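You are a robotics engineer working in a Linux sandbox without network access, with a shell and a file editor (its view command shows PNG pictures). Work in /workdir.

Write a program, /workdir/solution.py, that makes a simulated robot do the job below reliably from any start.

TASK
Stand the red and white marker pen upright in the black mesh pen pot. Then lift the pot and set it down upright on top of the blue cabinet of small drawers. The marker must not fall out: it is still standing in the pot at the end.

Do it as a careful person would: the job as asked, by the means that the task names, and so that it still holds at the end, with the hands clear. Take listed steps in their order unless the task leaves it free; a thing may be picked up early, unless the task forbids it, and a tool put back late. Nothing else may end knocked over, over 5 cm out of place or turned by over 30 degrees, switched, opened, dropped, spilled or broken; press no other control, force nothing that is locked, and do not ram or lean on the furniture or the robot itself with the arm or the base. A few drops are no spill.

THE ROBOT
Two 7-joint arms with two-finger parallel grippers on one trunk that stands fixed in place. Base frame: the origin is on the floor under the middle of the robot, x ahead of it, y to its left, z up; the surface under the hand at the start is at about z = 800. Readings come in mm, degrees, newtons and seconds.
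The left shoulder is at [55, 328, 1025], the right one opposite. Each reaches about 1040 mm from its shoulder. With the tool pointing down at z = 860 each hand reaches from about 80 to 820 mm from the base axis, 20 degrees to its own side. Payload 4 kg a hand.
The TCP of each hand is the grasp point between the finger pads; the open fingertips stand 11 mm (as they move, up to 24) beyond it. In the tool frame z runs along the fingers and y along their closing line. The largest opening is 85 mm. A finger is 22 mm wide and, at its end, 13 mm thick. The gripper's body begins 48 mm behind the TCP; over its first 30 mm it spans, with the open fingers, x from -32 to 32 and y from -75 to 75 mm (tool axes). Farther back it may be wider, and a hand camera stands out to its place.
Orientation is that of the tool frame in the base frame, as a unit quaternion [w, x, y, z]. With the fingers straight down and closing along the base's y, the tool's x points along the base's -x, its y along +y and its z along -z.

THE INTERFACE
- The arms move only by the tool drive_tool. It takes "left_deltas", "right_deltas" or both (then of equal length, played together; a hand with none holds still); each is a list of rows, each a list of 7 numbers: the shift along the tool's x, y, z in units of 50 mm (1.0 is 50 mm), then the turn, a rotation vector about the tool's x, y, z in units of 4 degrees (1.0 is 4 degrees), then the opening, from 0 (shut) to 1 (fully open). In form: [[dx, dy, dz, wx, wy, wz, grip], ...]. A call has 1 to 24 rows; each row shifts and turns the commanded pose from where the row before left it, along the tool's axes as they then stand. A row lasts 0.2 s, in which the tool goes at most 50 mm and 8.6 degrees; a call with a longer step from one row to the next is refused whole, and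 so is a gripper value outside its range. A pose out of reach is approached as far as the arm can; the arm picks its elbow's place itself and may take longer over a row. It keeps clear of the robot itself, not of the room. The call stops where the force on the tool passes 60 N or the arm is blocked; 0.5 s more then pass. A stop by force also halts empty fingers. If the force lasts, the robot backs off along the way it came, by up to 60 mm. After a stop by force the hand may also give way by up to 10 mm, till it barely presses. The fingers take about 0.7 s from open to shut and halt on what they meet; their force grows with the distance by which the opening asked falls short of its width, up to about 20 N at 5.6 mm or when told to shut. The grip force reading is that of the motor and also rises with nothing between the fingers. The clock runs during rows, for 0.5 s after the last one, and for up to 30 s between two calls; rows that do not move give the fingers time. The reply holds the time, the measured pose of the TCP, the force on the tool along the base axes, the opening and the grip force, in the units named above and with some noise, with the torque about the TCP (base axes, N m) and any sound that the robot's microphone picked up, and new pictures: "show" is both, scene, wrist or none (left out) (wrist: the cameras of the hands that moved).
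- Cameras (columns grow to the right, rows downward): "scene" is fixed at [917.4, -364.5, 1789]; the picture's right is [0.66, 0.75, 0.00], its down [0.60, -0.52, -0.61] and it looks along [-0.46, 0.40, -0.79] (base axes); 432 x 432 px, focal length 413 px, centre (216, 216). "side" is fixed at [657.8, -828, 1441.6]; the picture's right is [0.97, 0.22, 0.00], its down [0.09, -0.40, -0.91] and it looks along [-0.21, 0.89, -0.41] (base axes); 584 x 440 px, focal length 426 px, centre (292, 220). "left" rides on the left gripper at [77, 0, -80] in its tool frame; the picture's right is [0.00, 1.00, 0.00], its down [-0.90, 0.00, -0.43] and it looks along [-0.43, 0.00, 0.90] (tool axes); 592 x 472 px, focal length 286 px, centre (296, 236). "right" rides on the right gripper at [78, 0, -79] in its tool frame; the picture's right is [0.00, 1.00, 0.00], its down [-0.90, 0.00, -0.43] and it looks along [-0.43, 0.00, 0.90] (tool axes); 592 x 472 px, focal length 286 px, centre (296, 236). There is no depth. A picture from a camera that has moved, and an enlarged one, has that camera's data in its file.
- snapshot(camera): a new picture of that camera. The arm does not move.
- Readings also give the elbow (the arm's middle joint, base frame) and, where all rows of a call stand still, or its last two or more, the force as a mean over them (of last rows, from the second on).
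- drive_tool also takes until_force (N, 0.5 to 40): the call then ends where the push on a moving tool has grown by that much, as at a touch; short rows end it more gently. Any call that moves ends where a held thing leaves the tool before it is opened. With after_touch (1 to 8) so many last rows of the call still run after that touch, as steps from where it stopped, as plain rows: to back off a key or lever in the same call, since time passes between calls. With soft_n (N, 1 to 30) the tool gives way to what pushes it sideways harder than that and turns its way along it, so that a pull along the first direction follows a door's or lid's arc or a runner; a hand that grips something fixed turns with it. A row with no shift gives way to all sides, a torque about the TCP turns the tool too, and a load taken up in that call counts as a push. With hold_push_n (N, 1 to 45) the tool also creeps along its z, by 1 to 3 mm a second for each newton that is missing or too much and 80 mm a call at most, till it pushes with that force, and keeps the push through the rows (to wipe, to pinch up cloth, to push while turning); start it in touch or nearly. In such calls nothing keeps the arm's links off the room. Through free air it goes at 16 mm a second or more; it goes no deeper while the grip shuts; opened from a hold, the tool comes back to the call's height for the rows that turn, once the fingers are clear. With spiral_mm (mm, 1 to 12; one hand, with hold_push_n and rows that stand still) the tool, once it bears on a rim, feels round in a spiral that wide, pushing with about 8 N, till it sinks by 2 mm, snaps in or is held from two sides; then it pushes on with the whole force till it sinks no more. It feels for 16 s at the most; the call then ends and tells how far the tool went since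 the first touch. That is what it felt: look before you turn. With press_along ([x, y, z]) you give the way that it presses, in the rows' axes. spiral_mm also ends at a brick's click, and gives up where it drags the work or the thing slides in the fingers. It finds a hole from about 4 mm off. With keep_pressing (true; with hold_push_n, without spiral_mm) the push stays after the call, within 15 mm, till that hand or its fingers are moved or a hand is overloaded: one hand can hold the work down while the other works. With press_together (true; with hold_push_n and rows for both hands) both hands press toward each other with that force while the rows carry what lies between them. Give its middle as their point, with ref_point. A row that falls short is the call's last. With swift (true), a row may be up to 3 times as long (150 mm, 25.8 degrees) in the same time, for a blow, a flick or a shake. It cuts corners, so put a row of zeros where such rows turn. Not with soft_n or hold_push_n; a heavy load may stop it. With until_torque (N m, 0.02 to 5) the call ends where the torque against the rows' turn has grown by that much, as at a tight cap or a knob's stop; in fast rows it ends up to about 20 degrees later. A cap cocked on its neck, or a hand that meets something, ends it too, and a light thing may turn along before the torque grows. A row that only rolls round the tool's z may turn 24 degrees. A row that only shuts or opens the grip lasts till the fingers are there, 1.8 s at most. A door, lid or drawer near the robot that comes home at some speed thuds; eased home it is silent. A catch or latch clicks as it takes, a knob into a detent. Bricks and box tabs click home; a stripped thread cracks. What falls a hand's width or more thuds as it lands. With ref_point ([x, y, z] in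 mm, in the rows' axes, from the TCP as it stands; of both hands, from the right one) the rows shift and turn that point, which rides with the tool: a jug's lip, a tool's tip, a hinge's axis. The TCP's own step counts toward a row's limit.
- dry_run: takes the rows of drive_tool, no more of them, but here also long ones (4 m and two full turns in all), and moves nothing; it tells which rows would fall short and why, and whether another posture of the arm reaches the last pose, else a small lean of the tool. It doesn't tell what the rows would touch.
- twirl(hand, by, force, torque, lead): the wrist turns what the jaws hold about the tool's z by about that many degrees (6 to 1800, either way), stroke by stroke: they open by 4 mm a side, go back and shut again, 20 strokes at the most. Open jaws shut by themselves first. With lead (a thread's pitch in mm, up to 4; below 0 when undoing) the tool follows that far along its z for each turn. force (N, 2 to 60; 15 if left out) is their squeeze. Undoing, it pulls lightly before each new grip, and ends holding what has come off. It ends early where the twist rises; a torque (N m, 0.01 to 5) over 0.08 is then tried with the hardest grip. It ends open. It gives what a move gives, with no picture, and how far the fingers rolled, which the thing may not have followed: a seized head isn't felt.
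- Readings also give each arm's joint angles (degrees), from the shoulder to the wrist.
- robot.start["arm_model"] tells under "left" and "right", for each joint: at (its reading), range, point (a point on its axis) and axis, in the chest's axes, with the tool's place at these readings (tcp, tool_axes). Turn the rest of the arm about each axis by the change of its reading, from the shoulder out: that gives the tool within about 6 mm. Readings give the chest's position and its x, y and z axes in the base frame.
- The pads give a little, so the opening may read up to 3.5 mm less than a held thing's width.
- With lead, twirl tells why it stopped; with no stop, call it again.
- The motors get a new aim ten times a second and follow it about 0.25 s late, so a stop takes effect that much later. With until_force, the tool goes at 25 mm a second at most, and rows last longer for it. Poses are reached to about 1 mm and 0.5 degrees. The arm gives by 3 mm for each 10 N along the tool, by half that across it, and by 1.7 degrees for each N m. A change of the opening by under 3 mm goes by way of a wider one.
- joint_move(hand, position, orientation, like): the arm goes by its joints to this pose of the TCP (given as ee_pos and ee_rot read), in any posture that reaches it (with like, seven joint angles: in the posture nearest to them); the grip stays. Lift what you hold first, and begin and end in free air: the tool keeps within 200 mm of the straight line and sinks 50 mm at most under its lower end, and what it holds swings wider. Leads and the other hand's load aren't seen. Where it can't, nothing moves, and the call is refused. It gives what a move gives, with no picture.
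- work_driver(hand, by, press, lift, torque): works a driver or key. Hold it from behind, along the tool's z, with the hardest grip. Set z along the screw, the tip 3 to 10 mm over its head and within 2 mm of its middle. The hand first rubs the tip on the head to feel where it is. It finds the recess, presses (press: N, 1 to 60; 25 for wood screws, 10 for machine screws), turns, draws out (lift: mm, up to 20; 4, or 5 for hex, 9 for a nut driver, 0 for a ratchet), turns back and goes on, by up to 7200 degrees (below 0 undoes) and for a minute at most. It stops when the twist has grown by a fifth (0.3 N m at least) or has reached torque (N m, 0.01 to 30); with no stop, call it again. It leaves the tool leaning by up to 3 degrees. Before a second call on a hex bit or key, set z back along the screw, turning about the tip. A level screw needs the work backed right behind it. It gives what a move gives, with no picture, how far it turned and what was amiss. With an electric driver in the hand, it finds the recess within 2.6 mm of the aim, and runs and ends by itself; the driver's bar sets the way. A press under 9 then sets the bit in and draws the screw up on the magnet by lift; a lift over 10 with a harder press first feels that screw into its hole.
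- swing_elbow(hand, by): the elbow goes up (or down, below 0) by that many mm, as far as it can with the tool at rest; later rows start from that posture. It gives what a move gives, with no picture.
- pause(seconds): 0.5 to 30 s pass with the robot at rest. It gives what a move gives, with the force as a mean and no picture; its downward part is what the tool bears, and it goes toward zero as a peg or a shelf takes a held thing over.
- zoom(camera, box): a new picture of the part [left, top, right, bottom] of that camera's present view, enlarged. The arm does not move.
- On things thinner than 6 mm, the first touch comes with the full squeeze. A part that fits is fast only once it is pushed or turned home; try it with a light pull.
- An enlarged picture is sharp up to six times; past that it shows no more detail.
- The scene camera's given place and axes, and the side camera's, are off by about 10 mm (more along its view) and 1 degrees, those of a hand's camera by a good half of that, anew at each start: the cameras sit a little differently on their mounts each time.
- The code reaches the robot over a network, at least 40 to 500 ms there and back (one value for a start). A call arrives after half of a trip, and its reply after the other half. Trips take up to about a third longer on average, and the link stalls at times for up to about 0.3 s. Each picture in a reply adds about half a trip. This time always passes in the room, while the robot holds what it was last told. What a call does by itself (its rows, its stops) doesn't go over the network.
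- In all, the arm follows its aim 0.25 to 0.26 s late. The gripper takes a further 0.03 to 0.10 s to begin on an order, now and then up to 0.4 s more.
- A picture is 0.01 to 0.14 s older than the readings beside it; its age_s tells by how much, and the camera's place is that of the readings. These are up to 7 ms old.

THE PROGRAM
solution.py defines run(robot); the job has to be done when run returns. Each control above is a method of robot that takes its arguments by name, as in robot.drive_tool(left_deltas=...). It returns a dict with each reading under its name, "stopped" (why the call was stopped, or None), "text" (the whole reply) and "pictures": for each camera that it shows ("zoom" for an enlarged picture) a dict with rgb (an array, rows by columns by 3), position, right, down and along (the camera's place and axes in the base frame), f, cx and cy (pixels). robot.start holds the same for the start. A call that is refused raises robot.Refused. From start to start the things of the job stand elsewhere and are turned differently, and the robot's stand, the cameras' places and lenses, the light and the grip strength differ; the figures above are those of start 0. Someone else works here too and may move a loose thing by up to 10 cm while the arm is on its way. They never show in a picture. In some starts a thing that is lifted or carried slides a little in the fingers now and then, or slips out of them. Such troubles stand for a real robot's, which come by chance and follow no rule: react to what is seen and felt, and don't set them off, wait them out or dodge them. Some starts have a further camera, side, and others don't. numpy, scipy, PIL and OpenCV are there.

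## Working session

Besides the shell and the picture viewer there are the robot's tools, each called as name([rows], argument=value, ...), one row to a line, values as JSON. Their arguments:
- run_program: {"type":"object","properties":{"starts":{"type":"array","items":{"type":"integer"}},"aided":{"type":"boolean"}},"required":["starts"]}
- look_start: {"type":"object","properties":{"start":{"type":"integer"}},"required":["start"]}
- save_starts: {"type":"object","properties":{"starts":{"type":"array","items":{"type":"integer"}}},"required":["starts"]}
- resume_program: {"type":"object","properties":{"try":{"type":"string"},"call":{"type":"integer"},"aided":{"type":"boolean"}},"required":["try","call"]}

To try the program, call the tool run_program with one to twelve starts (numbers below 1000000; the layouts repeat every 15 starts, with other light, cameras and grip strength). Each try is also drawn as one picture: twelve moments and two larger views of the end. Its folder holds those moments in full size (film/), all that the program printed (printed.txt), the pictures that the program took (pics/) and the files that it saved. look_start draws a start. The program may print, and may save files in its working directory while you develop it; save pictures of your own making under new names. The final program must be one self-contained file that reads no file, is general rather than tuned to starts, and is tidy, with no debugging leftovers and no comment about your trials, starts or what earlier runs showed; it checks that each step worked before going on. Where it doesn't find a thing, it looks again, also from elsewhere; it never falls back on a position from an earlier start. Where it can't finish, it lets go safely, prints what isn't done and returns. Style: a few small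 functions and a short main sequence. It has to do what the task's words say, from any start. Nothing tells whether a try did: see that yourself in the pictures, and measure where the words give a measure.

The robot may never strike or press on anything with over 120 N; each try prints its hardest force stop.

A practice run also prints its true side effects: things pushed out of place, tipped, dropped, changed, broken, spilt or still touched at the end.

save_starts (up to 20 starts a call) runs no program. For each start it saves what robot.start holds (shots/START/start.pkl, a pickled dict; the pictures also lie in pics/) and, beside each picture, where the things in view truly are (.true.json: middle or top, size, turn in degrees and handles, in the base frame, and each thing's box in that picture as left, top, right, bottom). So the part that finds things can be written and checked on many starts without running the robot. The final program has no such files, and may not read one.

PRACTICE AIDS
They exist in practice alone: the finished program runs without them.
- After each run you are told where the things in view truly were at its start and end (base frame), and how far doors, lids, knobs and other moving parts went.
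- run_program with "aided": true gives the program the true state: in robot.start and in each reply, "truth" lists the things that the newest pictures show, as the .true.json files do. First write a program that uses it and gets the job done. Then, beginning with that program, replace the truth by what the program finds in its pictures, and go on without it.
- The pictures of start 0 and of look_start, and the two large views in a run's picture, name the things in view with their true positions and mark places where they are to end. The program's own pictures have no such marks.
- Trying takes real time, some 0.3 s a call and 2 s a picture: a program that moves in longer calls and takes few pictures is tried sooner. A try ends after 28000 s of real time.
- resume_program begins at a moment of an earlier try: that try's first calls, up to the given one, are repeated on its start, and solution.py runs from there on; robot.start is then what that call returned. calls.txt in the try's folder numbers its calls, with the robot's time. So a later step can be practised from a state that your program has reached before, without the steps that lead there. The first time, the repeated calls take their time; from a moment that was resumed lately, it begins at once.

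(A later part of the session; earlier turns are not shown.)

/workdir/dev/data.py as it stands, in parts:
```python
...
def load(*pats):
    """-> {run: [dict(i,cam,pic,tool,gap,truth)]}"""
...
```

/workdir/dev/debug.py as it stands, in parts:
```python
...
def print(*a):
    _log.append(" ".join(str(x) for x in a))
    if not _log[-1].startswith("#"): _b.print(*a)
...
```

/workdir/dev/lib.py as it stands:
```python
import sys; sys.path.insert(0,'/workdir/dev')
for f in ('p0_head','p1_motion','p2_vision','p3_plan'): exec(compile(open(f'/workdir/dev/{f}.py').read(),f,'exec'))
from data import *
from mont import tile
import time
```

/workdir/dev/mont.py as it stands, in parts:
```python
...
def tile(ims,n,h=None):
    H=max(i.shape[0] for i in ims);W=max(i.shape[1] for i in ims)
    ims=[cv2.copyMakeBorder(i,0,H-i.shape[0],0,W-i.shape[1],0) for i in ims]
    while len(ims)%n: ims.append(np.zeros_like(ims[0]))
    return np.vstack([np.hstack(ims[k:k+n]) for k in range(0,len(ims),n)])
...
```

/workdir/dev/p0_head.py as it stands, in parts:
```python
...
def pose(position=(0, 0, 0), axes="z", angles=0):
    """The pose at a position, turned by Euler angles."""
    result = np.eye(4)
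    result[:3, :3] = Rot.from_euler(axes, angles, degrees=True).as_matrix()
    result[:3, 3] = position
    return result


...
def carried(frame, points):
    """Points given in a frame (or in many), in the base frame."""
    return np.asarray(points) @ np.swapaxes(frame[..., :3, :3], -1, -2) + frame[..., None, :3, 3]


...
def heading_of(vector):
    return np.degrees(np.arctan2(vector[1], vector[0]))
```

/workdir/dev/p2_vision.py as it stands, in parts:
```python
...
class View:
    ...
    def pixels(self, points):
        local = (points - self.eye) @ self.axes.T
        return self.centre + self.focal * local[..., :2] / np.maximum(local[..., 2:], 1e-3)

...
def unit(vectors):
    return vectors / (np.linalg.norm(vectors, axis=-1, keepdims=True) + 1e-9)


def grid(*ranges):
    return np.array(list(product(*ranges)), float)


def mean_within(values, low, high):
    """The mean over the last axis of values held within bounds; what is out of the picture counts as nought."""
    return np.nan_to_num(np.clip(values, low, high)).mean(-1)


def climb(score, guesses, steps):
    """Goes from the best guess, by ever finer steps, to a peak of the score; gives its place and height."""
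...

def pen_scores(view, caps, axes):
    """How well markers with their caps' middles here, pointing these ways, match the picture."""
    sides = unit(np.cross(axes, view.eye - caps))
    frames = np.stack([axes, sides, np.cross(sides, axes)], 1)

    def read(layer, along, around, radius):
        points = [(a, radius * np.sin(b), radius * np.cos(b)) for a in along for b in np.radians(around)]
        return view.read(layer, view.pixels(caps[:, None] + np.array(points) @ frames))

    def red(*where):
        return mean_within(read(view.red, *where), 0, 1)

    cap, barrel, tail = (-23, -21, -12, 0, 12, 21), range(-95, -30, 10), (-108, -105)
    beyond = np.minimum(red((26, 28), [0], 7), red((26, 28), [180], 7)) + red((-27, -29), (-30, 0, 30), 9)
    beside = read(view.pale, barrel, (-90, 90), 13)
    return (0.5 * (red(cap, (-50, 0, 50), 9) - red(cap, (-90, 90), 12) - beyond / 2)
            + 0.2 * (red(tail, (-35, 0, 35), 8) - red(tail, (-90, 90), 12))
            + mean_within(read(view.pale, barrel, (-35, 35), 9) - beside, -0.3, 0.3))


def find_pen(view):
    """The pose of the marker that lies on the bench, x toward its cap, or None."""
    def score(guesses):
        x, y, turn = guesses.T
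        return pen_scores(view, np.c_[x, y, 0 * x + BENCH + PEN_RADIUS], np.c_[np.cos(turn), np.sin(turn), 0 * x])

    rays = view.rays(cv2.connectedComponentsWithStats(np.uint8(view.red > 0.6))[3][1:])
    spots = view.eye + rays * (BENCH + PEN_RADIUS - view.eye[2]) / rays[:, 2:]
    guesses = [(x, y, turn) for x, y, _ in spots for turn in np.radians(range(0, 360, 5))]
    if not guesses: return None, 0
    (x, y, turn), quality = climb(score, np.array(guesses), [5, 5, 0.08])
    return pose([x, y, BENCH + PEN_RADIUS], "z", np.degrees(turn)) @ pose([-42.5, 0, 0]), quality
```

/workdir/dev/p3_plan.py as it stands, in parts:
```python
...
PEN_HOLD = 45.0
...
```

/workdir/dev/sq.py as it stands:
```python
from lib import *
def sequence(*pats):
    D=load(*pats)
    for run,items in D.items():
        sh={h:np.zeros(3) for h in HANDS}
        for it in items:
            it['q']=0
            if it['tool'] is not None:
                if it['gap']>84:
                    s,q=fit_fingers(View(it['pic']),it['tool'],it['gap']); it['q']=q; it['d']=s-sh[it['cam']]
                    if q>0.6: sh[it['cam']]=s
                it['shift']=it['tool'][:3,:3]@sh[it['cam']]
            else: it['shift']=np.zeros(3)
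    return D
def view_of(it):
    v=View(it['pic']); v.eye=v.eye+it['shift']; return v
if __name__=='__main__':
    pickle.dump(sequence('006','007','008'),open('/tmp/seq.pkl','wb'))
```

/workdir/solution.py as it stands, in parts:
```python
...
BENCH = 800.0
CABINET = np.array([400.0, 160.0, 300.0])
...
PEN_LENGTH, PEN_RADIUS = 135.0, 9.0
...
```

View /workdir/dev/v.png

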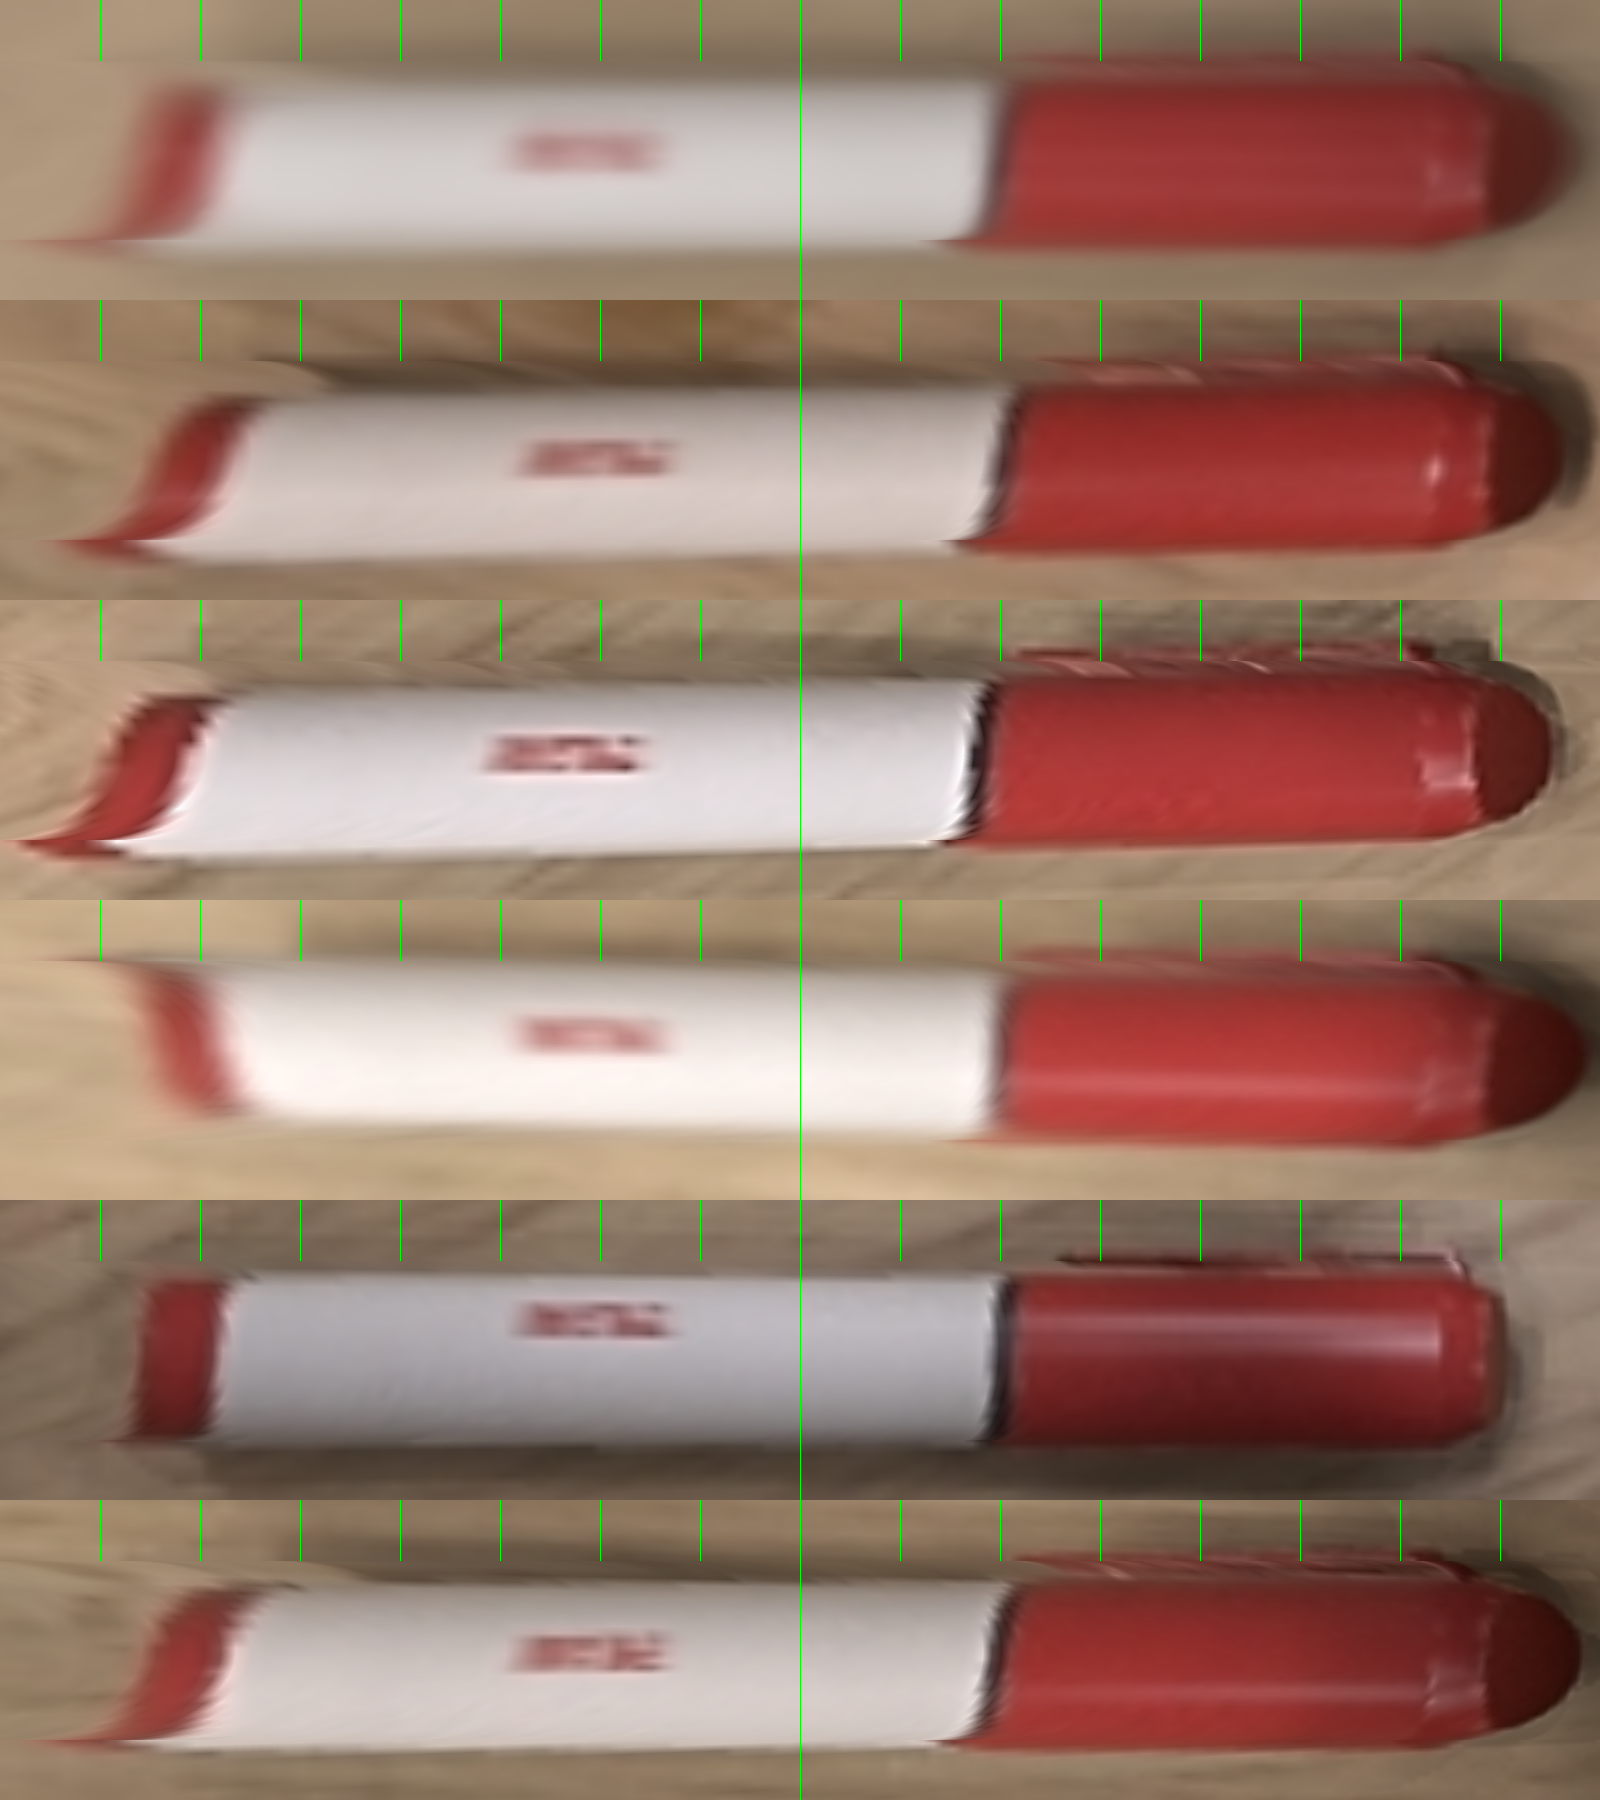

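```bash
cd /workdir && python3 - <<'E'
s=open('dev/p2_vision.py').read()
a=s.index('def pen_scores')
s=s[:a]+'''def pen_scores(view, caps, axes):
    """How well markers with their caps' middles here, pointing these ways, match the picture."""
    sides = unit(np.cross(axes, view.eye - caps))
    frames = np.stack([axes, sides, np.cross(sides, axes)], 1)

    def read(layer, along, around, radius):
        points = [(a, radius * np.sin(b), radius * np.cos(b)) for a in along for b in np.radians(around)]
        return view.read(layer, view.pixels(caps[:, None] + np.array(points) @ frames))

    def red(*where):
        return mean_within(read(view.red, *where), 0, 1)

    cap, barrel, tail = (-23, -21, -12, 0, 10, 19), (-100, -90, -80, -50, -40, -30), (-110, -107)
    beyond = np.maximum(red((25, 27), [0], 6), red((25, 27), [180], 6)) * 0 + red((-25, -27), (-30, 0, 30), 9)
    beyond += np.minimum(red((25, 27), [0], 6), red((25, 27), [180], 6))
    cap = red(cap, (-55, -25, 0, 25, 55), 9) - red(cap, (-90, 90), 13) - beyond / 4
    tail = red(tail, (-35, 0, 35), 8) - red(tail, (-90, 90), 12)
    barrel = mean_within(read(view.pale, barrel, (-35, 35), 8) - read(view.pale, barrel, (-90, 90), 12), -0.1, 0.25)
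    return cap * (0.4 + 0.3 * tail + 1.2 * barrel)


def find_pen(view):
    """The pose of the marker that lies on the bench, x toward its cap, or None."""
    def score(guesses):
        x, y, turn = guesses.T
        return pen_scores(view, np.c_[x, y, 0 * x + BENCH + PEN_RADIUS], np.c_[np.cos(turn), np.sin(turn), 0 * x])

    rays = view.rays(cv2.connectedComponentsWithStats(np.uint8(view.red > 0.6))[3][1:])
    spots = view.eye + rays * (BENCH + PEN_RADIUS - view.eye[2]) / rays[:, 2:]
    turns = np.radians(range(0, 360, 5))
    fits = [climb(score, grid(x + np.r_[-6, 0, 6], y + np.r_[-6, 0, 6], turns), [5, 5, 0.08]) for x, y, _ in spots]
    if not fits: return None, 0
    (x, y, turn), quality = max(fits, key=lambda fit: fit[1])
    return pose([x, y, BENCH + PEN_RADIUS], "z", np.degrees(turn)) @ pose([-PEN_HOLD, 0, 0]), quality
'''
open('dev/p2_vision.py','w').write(s)
E
cat > dev/tpen.py <<'E'
from sq import *
D=pickle.load(open('/tmp/seq.pkl','rb'))
rows={}; mx=0
for run,items in D.items():
    out=[]
    for it in items:
        tr=it['truth'].get('marker pen')
        if tr is None: continue
        c=np.array(tr['centre'])
        v=view_of(it); px=v.pixels(c); H,W=v.light.shape
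        vis=((px>5)&(px<[W-5,H-5])).all()
        t=time.time(); p,q=find_pen(v); mx=max(mx,time.time()-t)
        if abs(c[2]-809)>2:
            if q>0.4: out.append(f"[{it['i']}{it['cam'][:2]} {q:.2f}]")
            continue
        if p is None: out.append(f"{it['i']}{it['cam'][:2]}{'' if vis else '-'}:none"); continue
        e=(p[:3,3]-c)@p[:3,:3]; a=(heading_of(p[:3,0])-tr['yaw']+180)%360-180
        d=np.linalg.norm(v.eye-c); key=it['cam'] if it['tool'] is None else 'far' if d>330 else 'held' if it['gap']<30 else 'h110' if it['gap']>80 else 'h50'
        if q>0.45: rows.setdefault(key,[]).append([e[0],e[1],a,q])
        if q<0.6 or abs(a)>4: out.append(f"{it['i']}{it['cam'][:2]}{'' if vis else '-'}:{np.linalg.norm(e):.0f},{a:.0f}/{q:.2f}")
    print(run[4:],' '.join(out))
for k,r in rows.items():
    r=np.array(r); print(k,len(r),'mean',r.mean(0).round(2),'sd',r.std(0).round(2),'max',abs(r[:,:3]).max(0).round(1),'minq',r[:,3].min().round(2))
print(mx)
E
python3 dev/tpen.py
```

```text
start1 0ri:5,-1/0.43 0si:13,-3/0.48
start2 0sc:16,1/0.57 0ri:1,-2/0.50 0le-:108,166/0.16 0si:15,2/0.36 5le:1,-1/0.38 10ri:4,-1/0.42 20ri:2,0/0.56
start0 0sc:9,-1/0.53 0le-:none 5le:5,-1/0.44 20le:1,0/0.57
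start13 0sc:8,-1/0.59 0ri:3,1/0.57 0le:48,-60/0.14 0si:16,-1/0.34 3le:1,1/0.47 18ri:1,0/0.51
start3 0sc:18,0/0.53 0le-:none 0si:22,-0/0.51 3le:17,0/0.44 18ri:2,-0/0.56
start4 0sc:28,-2/0.56 0le:13,-1/0.51 5le:6,-1/0.53 20ri:2,-1/0.58
start5 0sc:27,1/0.56 0ri:4,0/0.49 0le:5,1/0.44 0si:17,1/0.59 5le:6,-0/0.57 20ri:4,6/0.43
start6 0sc:17,1/0.37 0le:1,-1/0.59 0si:10,-1/0.49 5le:4,-1/0.47 10ri:5,-0/0.54 20ri:3,-0/0.53
start7 0sc:10,-0/0.59 0ri:85,174/0.33 0le:9,-0/0.38 0si:12,-3/0.36 3le:4,-1/0.54 17le:2,0/0.56
start8 0sc:23,1/0.44 0si:11,-2/0.25 20ri:143,-22/0.39 22ri:14,16/0.29 31ri:6,0/0.55 41ri:1,1/0.54
start10 0sc:12,-0/0.54 0le:4,0/0.55 0si:7,1/0.56
start11 0sc:24,-1/0.57 0ri:6,1/0.40 0le:4,-2/0.42 0si:11,2/0.59 5le:8,-1/0.59 17le:6,-0/0.55 33ri:4,-4/0.48
start12 0sc:18,-1/0.55 0le-:none 0si:7,-3/0.33 5le:7,0/0.49 10ri:2,-1/0.60
start14 0sc:12,1/0.57 0le:21,161/0.11 0si:6,1/0.29 5le:7,-1/0.55 16le:2,-1/0.39 22le:6,-1/0.56 35ri:1,0/0.58
start15 0sc:21,-1/0.54 0le-:none 0si:14,-2/0.28 5le:6,-1/0.52 10ri:4,-1/0.54 20le:147,141/0.20 22le:3,3/0.36 28le:7,-2/0.40 31ri:3,-1/0.49
start16 0sc:19,-1/0.59 0le:17,-2/0.45 0si:10,-1/0.53 5le:20,-0/0.49 10ri:4,-1/0.56 20ri:1,-1/0.53
start17 0sc:16,-2/0.58 0ri:1,-1/0.59 0le-:24,1/0.32 5le:8,-2/0.46 10ri:3,-1/0.53
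start18 0sc:31,-0/0.50 0le-:none 5le:6,-1/0.41 10ri:3,-1/0.54
start19 0sc:19,-1/0.44 0ri:0,-1/0.58 0si:20,-1/0.50 6ri:4,-0/0.42
start9 0sc:3,-0/0.30 0ri:3,-1/0.46 0le:9,-2/0.40 5le:6,1/0.55 10ri:4,1/0.48 16ri:2,-1/0.58 18ri:2,-1/0.52 22ri:1,1/0.37
scene 16 mean [-3.46 -3.56 -0.44  0.56] sd [16.24  9.3   0.82  0.03] max [30.7 27.8  1.9] minq 0.5
far 64 mean [-0.05  1.53 -0.54  0.59] sd [4.28 3.48 0.76 0.07] max [20.  14.2  2.6] minq 0.46
side 13 mean [-6.98  0.04 -0.58  0.58] sd [7.68 7.67 1.02 0.07] max [20.8 16.9  2.7] minq 0.48
h110 24 mean [-0.11  1.2  -0.14  0.74] sd [1.2  0.86 0.62 0.07] max [2.7 2.7 1.4] minq 0.58
h50 23 mean [-0.3   1.17 -0.16  0.7 ] sd [0.94 0.75 0.65 0.07] max [3.1 2.4 1.6] minq 0.52
held 18 mean [ 0.01  1.28 -0.18  0.59] sd [1.02 0.95 1.   0.07] max [3.1 4.2 3.6] minq 0.48
0.6585156917572021
```

```bash
cd /workdir && python3 - <<'E'
s=open('dev/p2_vision.py').read()
a=s.index('    cap, barrel, tail = (-23'); b=s.index('def find_pen')
s=s[:a]+'''    blur = max(3, 2.5 * np.linalg.norm(caps[0] - view.eye) / view.focal)
    cap, barrel, tail = (-22, -19, -10, 0, 10, 19), (-98, -90, -80, -50, -40, -32), (-110, -107)
    tip, collar = 23.5 + blur * np.r_[0.5, 1], -23.5 - blur * np.r_[0.5, 1]
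    beyond = np.minimum(red(tip, [0], 6), red(tip, [180], 6)) + red(collar, (-30, 0, 30), 9)
    cap = red(cap, (-45, -20, 0, 20, 45), 9) - red(cap, (-90, 90), 10 + blur) - beyond / 4
    tail = np.minimum(red(tail, (-30, 0, 30), 8) - red(tail, (-90, 90), 9 + blur), 0.5)
    barrel = mean_within(read(view.pale, barrel, (-25, 25), 8) - read(view.pale, barrel, (-90, 90), 9 + blur), -0.2, 0.2)
    global parts; parts=cap,tail,barrel
    return cap * (0.3 + 0.6 * tail + 2 * barrel)


'''+s[b:]
open('dev/p2_vision.py','w').write(s)
s=open('dev/tpen.py').read()
s=s.replace("if q<0.6 or","pen_scores(v,carried(p,[[45,0,0]]),p[None,:3,0]); import lib\n        if q<0.65 or").replace('/{q:.2f}")\n    print','/{q:.2f}{np.ravel(lib.parts).round(2)}")\n    print')
open('dev/tpen.py','w').write(s)
E
python3 dev/tpen.py
```

```text
start1 0ri:5,-1/0.51[ 0.88  0.49 -0.01]
start2 0le-:102,159/0.17[0.43 0.   0.05] 0si:16,1/0.54[0.54 0.5  0.2 ] 5le:3,1/0.50[0.65 0.1  0.2 ] 10ri:4,-1/0.56[0.59 0.41 0.2 ]
start0 0le-:none 5le:5,-1/0.63[0.67 0.39 0.2 ]
start13 0le:50,-62/0.17[0.32 0.   0.1 ] 0si:16,-3/0.46[0.53 0.32 0.19] 18ri:0,0/0.65[0.77 0.25 0.2 ]
start3 0le-:none 3le:19,0/0.61[0.69 0.3  0.2 ] [24sc 0.47]
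start4 0le:13,-1/0.65[0.86 0.08 0.2 ]
start5 0le:8,1/0.53[0.65 0.21 0.19] 20ri:2,1/0.41[0.81 0.   0.1 ] [26sc 0.45]
start6 0sc:19,1/0.48[0.68 0.   0.2 ] 5le:3,-1/0.64[0.67 0.42 0.2 ]
start7 0ri:84,174/0.35[0.87 0.   0.05] 0le:9,-1/0.46[0.6  0.11 0.2 ] 0si:11,-3/0.37[0.74 0.12 0.07] [19le 0.40]
start8 0si:9,-2/0.38[0.39 0.46 0.2 ] 20ri:146,-22/0.41[0.6  0.   0.19] 22ri:13,14/0.28[0.61 0.   0.09]
start10 
start11 0ri:6,-1/0.55[0.55 0.5  0.2 ] 0le:4,0/0.61[0.61 0.5  0.2 ] 14ri:2,1/0.65[0.92 0.   0.2 ] 33ri:3,-3/0.45[0.83 0.   0.12]
start12 0le-:none 0si:8,-1/0.50[0.5  0.49 0.2 ] [26sc 0.41]
start14 0le:22,161/0.12[0.23 0.   0.11] 0si:5,1/0.38[0.45 0.24 0.2 ] 16le:3,-1/0.53[0.7  0.5  0.08] 35ri:1,-0/0.62[0.89 0.   0.2 ]
start15 0le-:none 0si:15,-2/0.40[0.46 0.28 0.2 ] 20le:111,150/0.17[0.34 0.   0.11] 22le:8,-11/0.39[0.76 0.   0.1 ] 28le:7,-0/0.56[0.63 0.5  0.14]
start16 0le:17,-2/0.54[0.77 0.   0.2 ] 5le:20,-0/0.64[0.8  0.16 0.2 ] 20ri:2,-1/0.63[0.79 0.17 0.2 ]
start17 0le-:24,2/0.32[0.81 0.   0.04] 5le:9,-1/0.64[0.74 0.27 0.2 ]
start18 0le-:none 5le:6,-1/0.52[0.74 0.   0.2 ]
start19 0sc:20,-1/0.58[0.67 0.26 0.2 ] 6ri:5,-1/0.56[0.61 0.35 0.2 ]
start9 0sc:3,-1/0.40[0.49 0.2  0.2 ] 0ri:2,0/0.56[0.79 0.   0.2 ] 0le:7,2/0.45[0.78 0.   0.14] 10ri:3,-2/0.60[0.8  0.08 0.2 ] 22ri:10,-0/0.40[0.57 0.   0.2 ]
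scene 19 mean [-1.79 -3.21  0.03  0.74] sd [15.67 11.21  0.9   0.09] max [30.1 28.2  2.6] minq 0.48
far 78 mean [-0.73  1.71 -0.43  0.74] sd [4.73 3.93 0.94 0.13] max [19.7 13.8  3.2] minq 0.45
side 16 mean [-6.4   0.96 -1.07  0.73] sd [7.22 8.64 1.55 0.13] max [19.5 17.7  3.5] minq 0.46
h110 24 mean [-0.41  1.36 -0.22  0.92] sd [1.1  0.98 0.72 0.06] max [2.7 3.2 1.8] minq 0.76
h50 24 mean [-0.52  1.32 -0.16  0.88] sd [0.94 0.71 0.96 0.11] max [3.2 2.6 2.2] minq 0.53
held 17 mean [-0.58  1.09 -0.06  0.76] sd [1.11 0.68 0.56 0.1 ] max [3.6 2.1 1.3] minq 0.62
0.7119460105895996
```

```bash
cd /workdir && sed -i '/global parts/d' dev/p2_vision.py && sed -i 's/^        self.blue = .*/        self.blue = (b - r) \/ (b + r) > 0.25/' dev/p2_vision.py && cat >> dev/p2_vision.py <<'E'


def blue_outline(view):
    """Rays to the outline of the largest blue thing in a picture."""
    _, labels, stats, _ = cv2.connectedComponentsWithStats(cv2.dilate(np.uint8(view.blue), np.ones((9, 9))))
    outline = np.zeros(view.blue.shape, np.uint8)
    if len(stats) > 1:
        blue = view.blue & (labels == 1 + stats[1:, cv2.CC_STAT_AREA].argmax())
        cv2.polylines(outline, [cv2.convexHull(np.argwhere(blue)[:, ::-1])], True, 1, 2)
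        outline &= blue
    return view.rays(np.argwhere(outline[2:-2, 2:-2])[::4, ::-1] + 2)


def find_cabinet(views, near=None):
    """The pose of the cabinet's base, y toward its back: the box whose edges the blue outlines graze; or None."""
    rays = [unit(blue_outline(view)) for view in views]
    eyes = np.vstack([np.tile(view.eye, (len(some), 1)) for view, some in zip(views, rays)])
    rays = np.vstack(rays)
    if len(rays) < 40:
        return None, 0

    def score(guesses, scale=15):
        turns = Rot.from_euler("z", guesses[:, 2:], degrees=True).as_matrix()
        centres = np.c_[guesses[:, :2], np.full(len(guesses), BENCH + CABINET[2] / 2)]
        starts, ways = (eyes - centres[:, None]) @ turns, rays @ turns + 1e-9
        middles, halves = -starts / ways, CABINET / 2 / abs(ways)
        chords = (middles + halves).min(-1) - (middles - halves).max(-1)
        return (1 / (1 + (chords / scale) ** 2)).mean(1)

    middle = (eyes + rays * (BENCH + CABINET[2] / 2 - eyes[:, 2:]) / rays[:, 2:]).mean(0)
    if near is None:
        guesses = grid(middle[0] + np.arange(-200, 201, 20), middle[1] + np.arange(-200, 201, 20), range(-90, 90, 10))
        guess = climb(lambda guesses: score(guesses, 50), guesses, [20, 20, 10])[0]
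    else:
        guess = np.r_[near[:2, 3], heading_of(near[:, 0])]
    (x, y, turn), quality = climb(score, guess + grid(range(-30, 31, 10), range(-30, 31, 10), (-3, 0, 3)), [8, 8, 2])
    cabinet = pose([x, y, BENCH], "z", turn)
    return (cabinet if cabinet[:3, 1] @ cabinet[:3, 3] > 0 else cabinet @ pose(angles=180)), quality
E
cat > dev/tcab.py <<'E'
from sq import *
D=pickle.load(open('/tmp/seq.pkl','rb'))
for run,items in D.items():
    c=items[0]['truth']['small parts cabinet top']; C=pose([*c['top'][:2],800],'z',c['yaw'])
    def err(r):
        F,q=r
        if F is None: return 'none'
        l=np.linalg.inv(C)@F; return f"({l[0,3]:.0f},{l[1,3]:.0f},{heading_of(l[:,0]):.1f})/{q:.2f}"
    st={it['cam']:view_of(it) for it in items if it['i']==0}
    t=time.time(); r=find_cabinet([st['scene']]); t=time.time()-t
    park=[view_of(it) for it in items if it['i']>0 and it['tool'] is not None and it['tool'][2,3]>1190][:2]
    late=[view_of(it) for it in items if it['tool'] is not None][-1:]
    print(run[4:],'scene',err(r),'all0',err(find_cabinet(list(st.values()))),'side',err(find_cabinet([st['side']])),'park',err(find_cabinet(park,r[0])),'park+sc',err(find_cabinet(park+[st['scene']],r[0])),[err(find_cabinet([p],r[0])) for p in park],'last',err(find_cabinet(late,r[0])),round(t,1))
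E
python3 dev/tcab.py
```

```text
start1 scene (-120,119,75.1)/0.39 all0 (-3,-1,5.1)/0.50 side (28,-15,0.7)/0.69 park none park+sc (-131,127,-101.0)/0.33 ['none', 'none'] last (-97,115,-102.4)/0.11 0.3
start2 scene (-19,11,-0.8)/0.91 all0 (-0,-11,-4.6)/0.48 side (11,-29,-0.3)/0.78 park (7,11,3.5)/0.86 park+sc (-17,9,-0.0)/0.73 ['none', 'none'] last (-3,-2,-0.0)/0.97 0.2
start0 scene (1,-9,-0.1)/0.68 all0 (-3,-7,-1.7)/0.48 side (-44,84,-104.9)/0.35 park (4,-5,0.4)/0.59 park+sc (4,-8,-0.4)/0.61 ['(-6,-9,2.0)/0.55', '(12,-28,-6.6)/0.79'] last (11,-2,-0.5)/0.87 0.2
start13 scene (7,-12,0.5)/0.90 all0 (-18,-3,-0.2)/0.68 side (100,84,-92.2)/0.34 park none park+sc (7,-11,0.0)/0.79 ['none', 'none'] last (2,-5,0.5)/0.93 0.2
start3 scene (-14,12,0.3)/0.59 all0 (-15,-32,13.1)/0.34 side (29,-37,1.4)/0.71 park none park+sc (-14,12,0.3)/0.59 ['none', 'none'] last (1,-5,-0.3)/0.63 0.4
start4 scene (-0,25,-1.3)/0.90 all0 (5,25,0.5)/0.46 side none park (-0,5,-1.1)/0.54 park+sc (-1,24,-1.2)/0.55 ['none', 'none'] last (-1,-5,-0.7)/0.90 0.2
start5 scene (2,24,-0.4)/0.94 all0 (8,0,-2.2)/0.54 side (39,-26,0.9)/0.69 park (1,-4,-2.2)/0.92 park+sc (1,-2,-0.2)/0.68 ['(1,-3,-1.1)/0.90', '(2,-7,-4.2)/0.96'] last (-6,-2,0.7)/0.85 0.2
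start6 scene (20,-7,0.4)/0.47 all0 (-23,2,0.5)/0.42 side (-19,2,0.0)/0.77 park (10,1,0.2)/0.80 park+sc (9,-6,-0.3)/0.49 ['none', 'none'] last (1,-2,0.1)/0.87 0.3
start7 scene (-60,-9,1.0)/0.71 all0 (-87,-130,-87.7)/0.38 side none park (-39,-23,8.9)/0.21 park+sc (9,-7,0.1)/0.54 ['none', 'none'] last (0,-5,-0.2)/0.84 0.1
start8 scene (8,-28,0.9)/0.82 all0 (8,-28,0.9)/0.60 side none park none park+sc (17,-28,0.9)/0.61 ['none', 'none'] last (-6,-4,-0.5)/0.77 0.1
start10 scene (26,-14,-0.1)/0.84 all0 (32,-14,-0.3)/0.62 side (-13,-17,2.2)/0.62 park (6,-1,1.7)/0.79 park+sc (32,-12,-1.0)/0.77 ['none', 'none'] last (-1,-1,-0.9)/0.91 0.1
start11 scene (-76,77,-97.1)/0.38 all0 (-5,-29,-5.9)/0.46 side (75,-51,-93.6)/0.54 park (-76,94,-89.2)/0.13 park+sc (-73,75,-98.2)/0.23 ['none', 'none'] last (-115,69,-91.0)/0.24 0.1
start12 scene (-19,-7,-0.3)/0.77 all0 (-3,-12,-0.5)/0.71 side (-6,-13,-0.8)/0.74 park (10,-6,0.2)/0.77 park+sc (-2,-7,-0.5)/0.82 ['none', 'none'] last (2,-6,-0.7)/0.87 0.2
start14 scene (2,-3,0.7)/0.70 all0 (6,0,-0.9)/0.68 side (-3,3,-2.5)/0.80 park (9,11,3.1)/0.70 park+sc (4,-3,0.5)/0.64 ['none', 'none'] last (-8,-1,0.2)/0.65 0.3
start15 scene (28,-2,-2.4)/0.71 all0 (20,5,-2.0)/0.48 side (-214,63,-24.7)/0.55 park (3,11,4.1)/0.81 park+sc (3,11,4.1)/0.63 ['(9,6,0.4)/0.74', '(2,11,-0.1)/0.94'] last (7,-1,-1.2)/0.86 0.2
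start16 scene (21,-10,0.6)/0.85 all0 (-5,-10,0.1)/0.55 side (28,-76,25.7)/0.65 park none park+sc (21,-10,0.5)/0.66 ['none', 'none'] last (-14,-4,-0.5)/0.69 0.2
start17 scene (52,-17,-0.6)/0.76 all0 (-69,-41,-92.1)/0.34 side none park (7,-8,-1.3)/0.85 park+sc (11,-16,-0.8)/0.56 ['none', 'none'] last (-4,-3,-1.3)/0.90 0.2
start18 scene (18,-2,1.0)/0.78 all0 (17,-2,1.1)/0.58 side none park none park+sc (17,-2,1.1)/0.70 ['none', 'none'] last (-2,-1,-0.7)/0.60 0.2
start19 scene (-58,94,60.5)/0.29 all0 (-38,11,3.6)/0.43 side none park none park+sc (-83,120,62.2)/0.24 ['none', 'none'] last (-49,84,52.8)/0.19 0.2
start9 scene (14,-15,0.5)/0.84 all0 (-94,113,-95.1)/0.36 side (-94,113,-95.7)/0.50 park (5,4,2.0)/0.84 park+sc (14,-9,-2.5)/0.67 ['(5,4,2.0)/0.90', 'none'] last (2,-6,-0.1)/0.87 0.2
```

```bash
cd /workdir && cat > dev/t.py <<'E'
from sq import *
D=pickle.load(open('/tmp/seq.pkl','rb'))
ims=[]
for run in ['006_start1','008_start11','008_start19','007_start7','008_start17','007_start6']:
    it=[i for i in D[run] if i['cam']=='scene'][0]; v=view_of(it)
    im=it['pic']['rgb'][...,::-1].copy(); r,g,b=cv2.GaussianBlur(it['pic']['rgb'].astype(float)+8,(0,0),0.7).transpose(2,0,1)
    m=np.clip(((b-r)/(b+r)+0.1)/0.5,0,1)*255; m=cv2.applyColorMap(m.astype(np.uint8),cv2.COLORMAP_JET)
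    for p in v.pixels(v.eye+100*blue_outline(v)): cv2.circle(im,tuple(p.round().astype(int)),1,(0,255,0),-1)
    ims+=[im,m]
cv2.imwrite('dev/v.png',tile(ims,4))
E
python3 dev/t.py
```

```text
(no output)
```

View /workdir/dev/v.png

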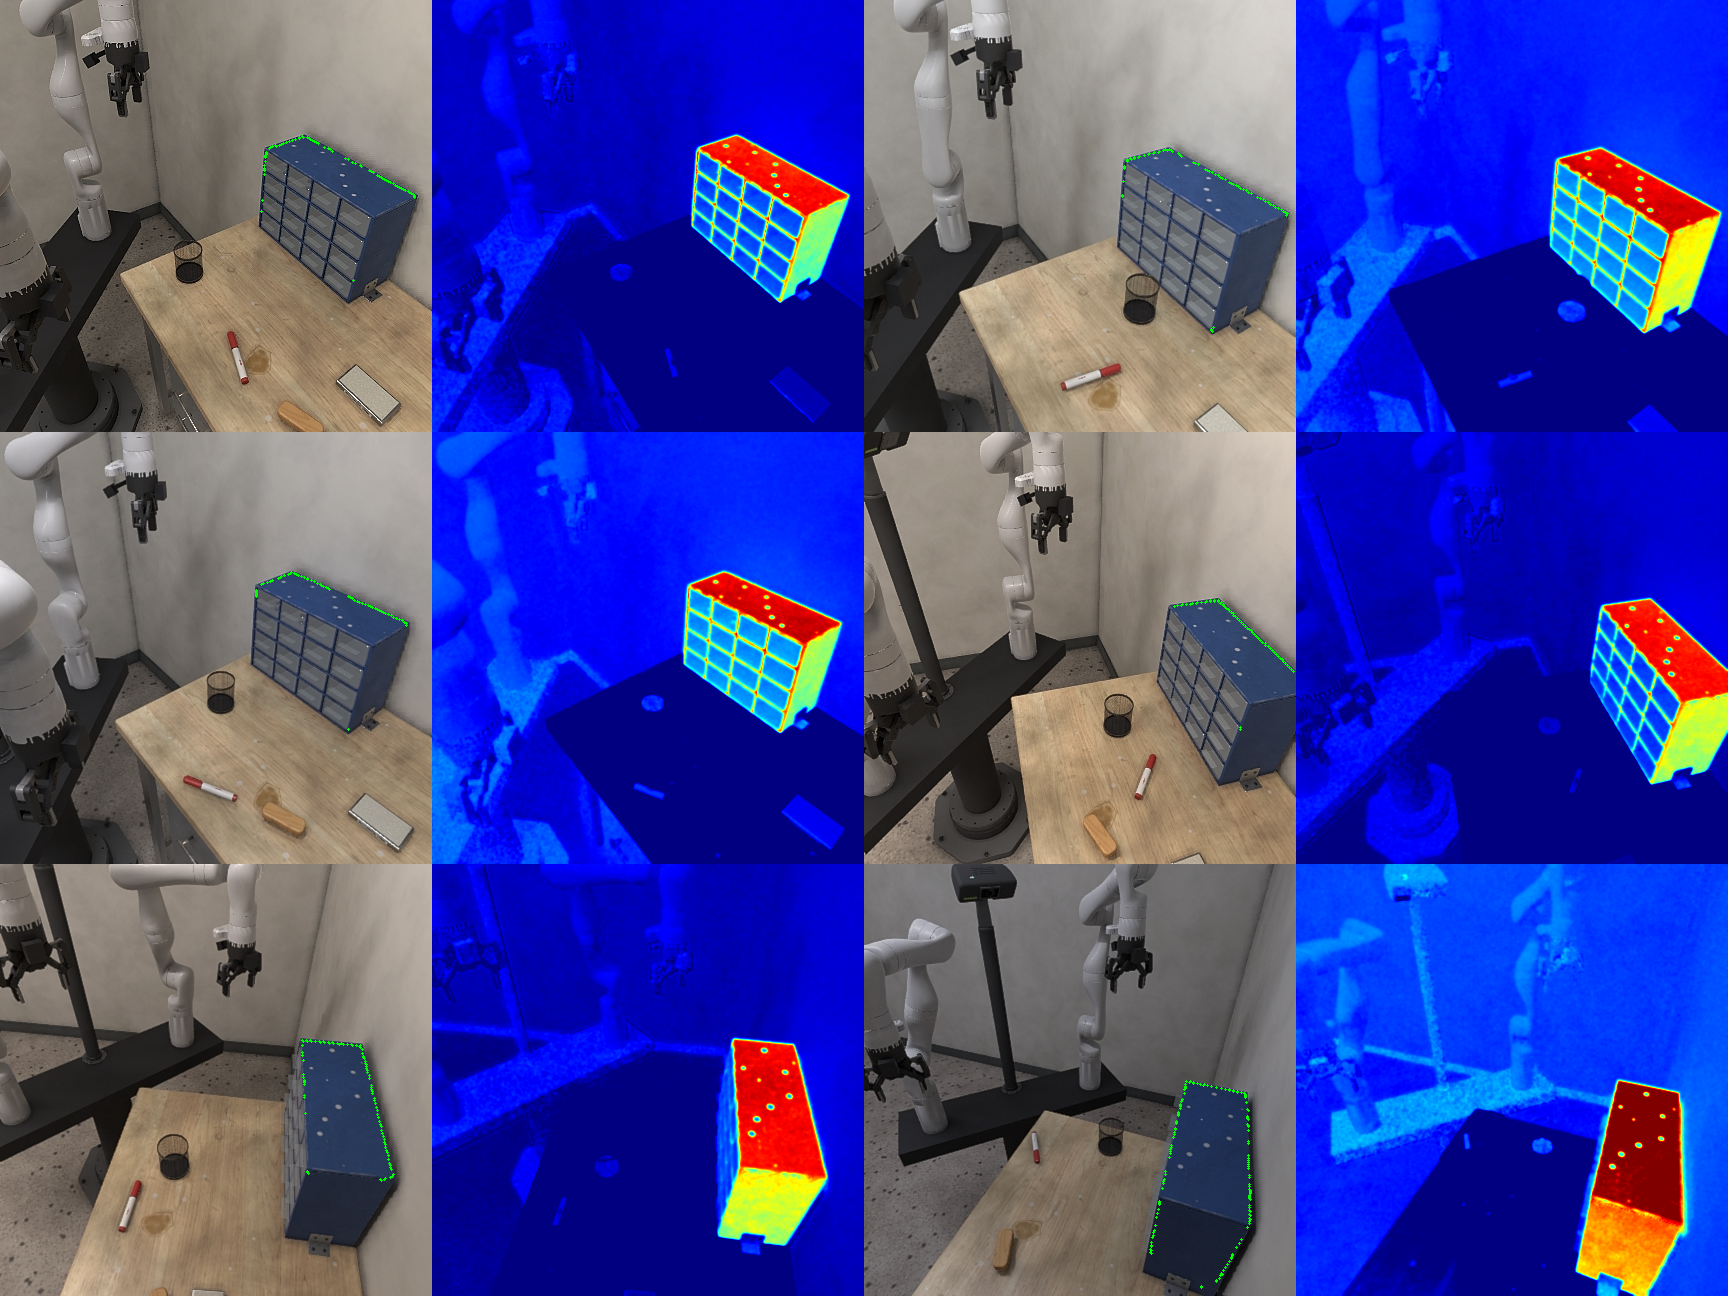

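```bash
cd /workdir && sed -i 's/^        self.blue = .*/        self.blue = (b - r) \/ (b + r) > 0.13/' dev/p2_vision.py && python3 dev/tcab.py; cat > dev/t.py <<'E'
from sq import *
D=pickle.load(open('/tmp/seq.pkl','rb'))
# blueness of the fingers / body (neutral dark) and of the white barrel etc. per camera
out=[]
for run,items in D.items():
    for it in items:
        if it['i']: continue
        r,g,b=cv2.GaussianBlur(it['pic']['rgb'].astype(float)+8,(0,0),0.7).transpose(2,0,1); m=(b-r)/(b+r)
        k=cv2.dilate(np.uint8(m>0.17),np.ones((31,31)))==0
        out.append((round(float(np.percentile(m[k],99)),3),run,it['cam']))
print(sorted(out)[-8:],sorted(out)[:3])
E
python3 dev/t.py
```

```text
start1 scene (-41,22,1.3)/0.91 all0 (1,15,-1.4)/0.52 side (5,12,-1.6)/0.69 park (-32,8,-0.4)/0.74 park+sc (-39,20,1.6)/0.73 ['none', '(-87,9,0.2)/0.97'] last (-5,-0,0.1)/0.87 0.4
start2 scene (-24,15,0.2)/0.90 all0 (-16,-0,-3.7)/0.46 side (7,-22,-1.2)/0.74 park (4,7,0.8)/0.83 park+sc (-22,11,0.4)/0.59 ['(4,7,2.3)/0.80', '(4,6,-0.6)/0.95'] last (-2,0,0.5)/0.85 0.4
start0 scene (-2,-7,-0.2)/0.84 all0 (0,-1,-3.8)/0.55 side (32,-18,-0.9)/0.72 park (3,-5,0.4)/0.75 park+sc (3,-6,-0.3)/0.77 ['(6,14,6.6)/0.73', '(-1,2,-0.2)/0.83'] last (9,-1,-0.2)/0.90 0.2
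start13 scene (-12,-2,-3.7)/0.68 all0 (-15,0,-0.4)/0.68 side (102,-10,-91.2)/0.46 park (3,-2,1.1)/0.73 park+sc (5,-6,-0.5)/0.68 ['none', '(-3,-1,0.4)/0.79'] last (3,-3,0.4)/0.96 0.3
start3 scene (-14,16,0.3)/0.59 all0 (-2,15,0.1)/0.47 side (33,-33,0.8)/0.68 park (7,2,0.5)/0.83 park+sc (-15,12,2.2)/0.46 ['(6,0,0.8)/0.84', '(2,5,-0.4)/0.96'] last (3,-0,-1.3)/0.60 0.3
start4 scene (-6,27,-1.9)/0.83 all0 (2,-6,2.8)/0.58 side (8,-2,-2.9)/0.77 park (-4,2,-1.1)/0.82 park+sc (-4,26,-1.9)/0.50 ['none', '(0,0,-1.1)/0.96'] last (-1,-3,-0.7)/0.89 0.3
start5 scene (-3,27,-1.3)/0.86 all0 (6,3,-1.3)/0.56 side (64,-23,-4.1)/0.63 park (-2,2,0.9)/0.86 park+sc (-2,3,0.8)/0.59 ['(1,6,1.1)/0.91', '(-5,6,0.6)/0.94'] last (-4,-0,0.3)/0.86 0.3
start6 scene (16,-2,-0.0)/0.44 all0 (3,1,1.5)/0.52 side (-15,6,-0.1)/0.78 park (-9,6,0.5)/0.83 park+sc (9,0,1.0)/0.53 ['none', '(-9,7,0.3)/0.92'] last (1,-1,0.1)/0.97 0.3
start7 scene (25,-3,-2.0)/0.65 all0 (-3,-4,-1.0)/0.59 side (-2,-4,-1.3)/0.68 park (-2,8,0.2)/0.86 park+sc (18,-2,-3.3)/0.65 ['none', 'none'] last (1,-3,-0.2)/0.92 0.2
start8 scene (-9,-25,1.7)/0.79 all0 (-19,-23,7.2)/0.51 side (-4,-4,-0.1)/0.72 park (5,-1,1.0)/0.78 park+sc (-9,-24,1.6)/0.54 ['none', '(6,-1,1.2)/0.97'] last (-5,-2,-0.3)/0.92 0.2
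start10 scene (16,-10,-0.1)/0.75 all0 (12,-9,-1.2)/0.60 side (8,-11,-0.0)/0.76 park (5,14,-0.2)/0.73 park+sc (18,-9,-1.5)/0.58 ['none', '(5,15,0.0)/0.96'] last (-2,1,-0.9)/0.89 0.2
start11 scene (-1,-30,-4.7)/0.70 all0 (-11,-16,-1.7)/0.50 side (69,-36,-26.2)/0.40 park (7,8,2.5)/0.67 park+sc (-4,-27,-4.6)/0.50 ['(-28,-2,-0.9)/0.72', '(-4,15,0.5)/0.83'] last (-2,-2,0.4)/0.97 0.3
start12 scene (-11,-1,-2.7)/0.74 all0 (-3,-9,-0.6)/0.62 side (-16,-10,0.4)/0.83 park (10,2,0.1)/0.77 park+sc (-12,-1,-2.4)/0.68 ['(9,-4,0.4)/0.89', 'none'] last (1,-4,-0.5)/0.88 0.2
start14 scene (6,0,0.6)/0.71 all0 (4,3,0.2)/0.77 side (-6,10,-0.2)/0.89 park (1,8,0.4)/0.85 park+sc (0,7,-0.1)/0.69 ['(1,8,0.5)/0.87', '(-0,10,0.6)/0.84'] last (-6,0,-0.2)/0.72 0.3
start15 scene (22,13,2.5)/0.67 all0 (3,1,-1.2)/0.45 side (-187,113,-58.5)/0.43 park (3,8,1.3)/0.85 park+sc (3,8,1.3)/0.68 ['(8,11,0.4)/0.80', '(2,8,0.2)/0.96'] last (2,0,-1.0)/0.84 0.3
start16 scene (10,-7,0.3)/0.85 all0 (9,-6,0.2)/0.55 side (-4,-5,-0.8)/0.69 park (-30,4,-0.5)/0.74 park+sc (9,-4,-0.6)/0.66 ['none', '(-4,3,-0.4)/0.95'] last (-13,-3,-0.0)/0.59 0.2
start17 scene (18,-14,-0.3)/0.75 all0 (2,-1,-1.3)/0.55 side (-11,50,-97.6)/0.49 park (-1,6,1.7)/0.70 park+sc (7,-8,0.2)/0.53 ['(11,3,2.1)/0.85', '(-4,8,-0.1)/0.96'] last (-6,-0,-0.4)/0.86 0.3
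start18 scene (24,1,-0.0)/0.82 all0 (4,1,-0.6)/0.57 side (-51,62,6.2)/0.43 park (16,18,-1.2)/0.70 park+sc (16,6,0.3)/0.56 ['none', '(1,20,-0.3)/0.97'] last (0,2,-0.7)/0.50 0.3
start19 scene (-18,25,-2.1)/0.86 all0 (-13,14,-1.2)/0.56 side (-115,124,-62.7)/0.41 park (-1,0,0.5)/0.84 park+sc (-16,21,-3.0)/0.61 ['none', '(-0,0,0.9)/0.96'] last (1,-6,-0.4)/0.90 0.3
start9 scene (-9,-12,0.8)/0.70 all0 (-14,18,-0.8)/0.54 side (-16,21,-0.4)/0.90 park (3,6,1.4)/0.83 park+sc (-11,-3,-2.5)/0.57 ['(3,5,1.9)/0.91', '(-6,7,0.0)/0.90'] last (1,-3,-0.1)/0.94 0.2
[(0.04, '008_start9', 'right'), (0.045, '008_start16', 'scene'), (0.046, '007_start6', 'scene'), (0.053, '007_start3', 'left'), (0.053, '008_start18', 'scene'), (0.064, '008_start14', 'side'), (0.072, '007_start5', 'left'), (0.085, '008_start14', 'left')] [(-0.089, '007_start7', 'side'), (-0.07, '007_start0', 'right'), (-0.059, '008_start12', 'right')]
```

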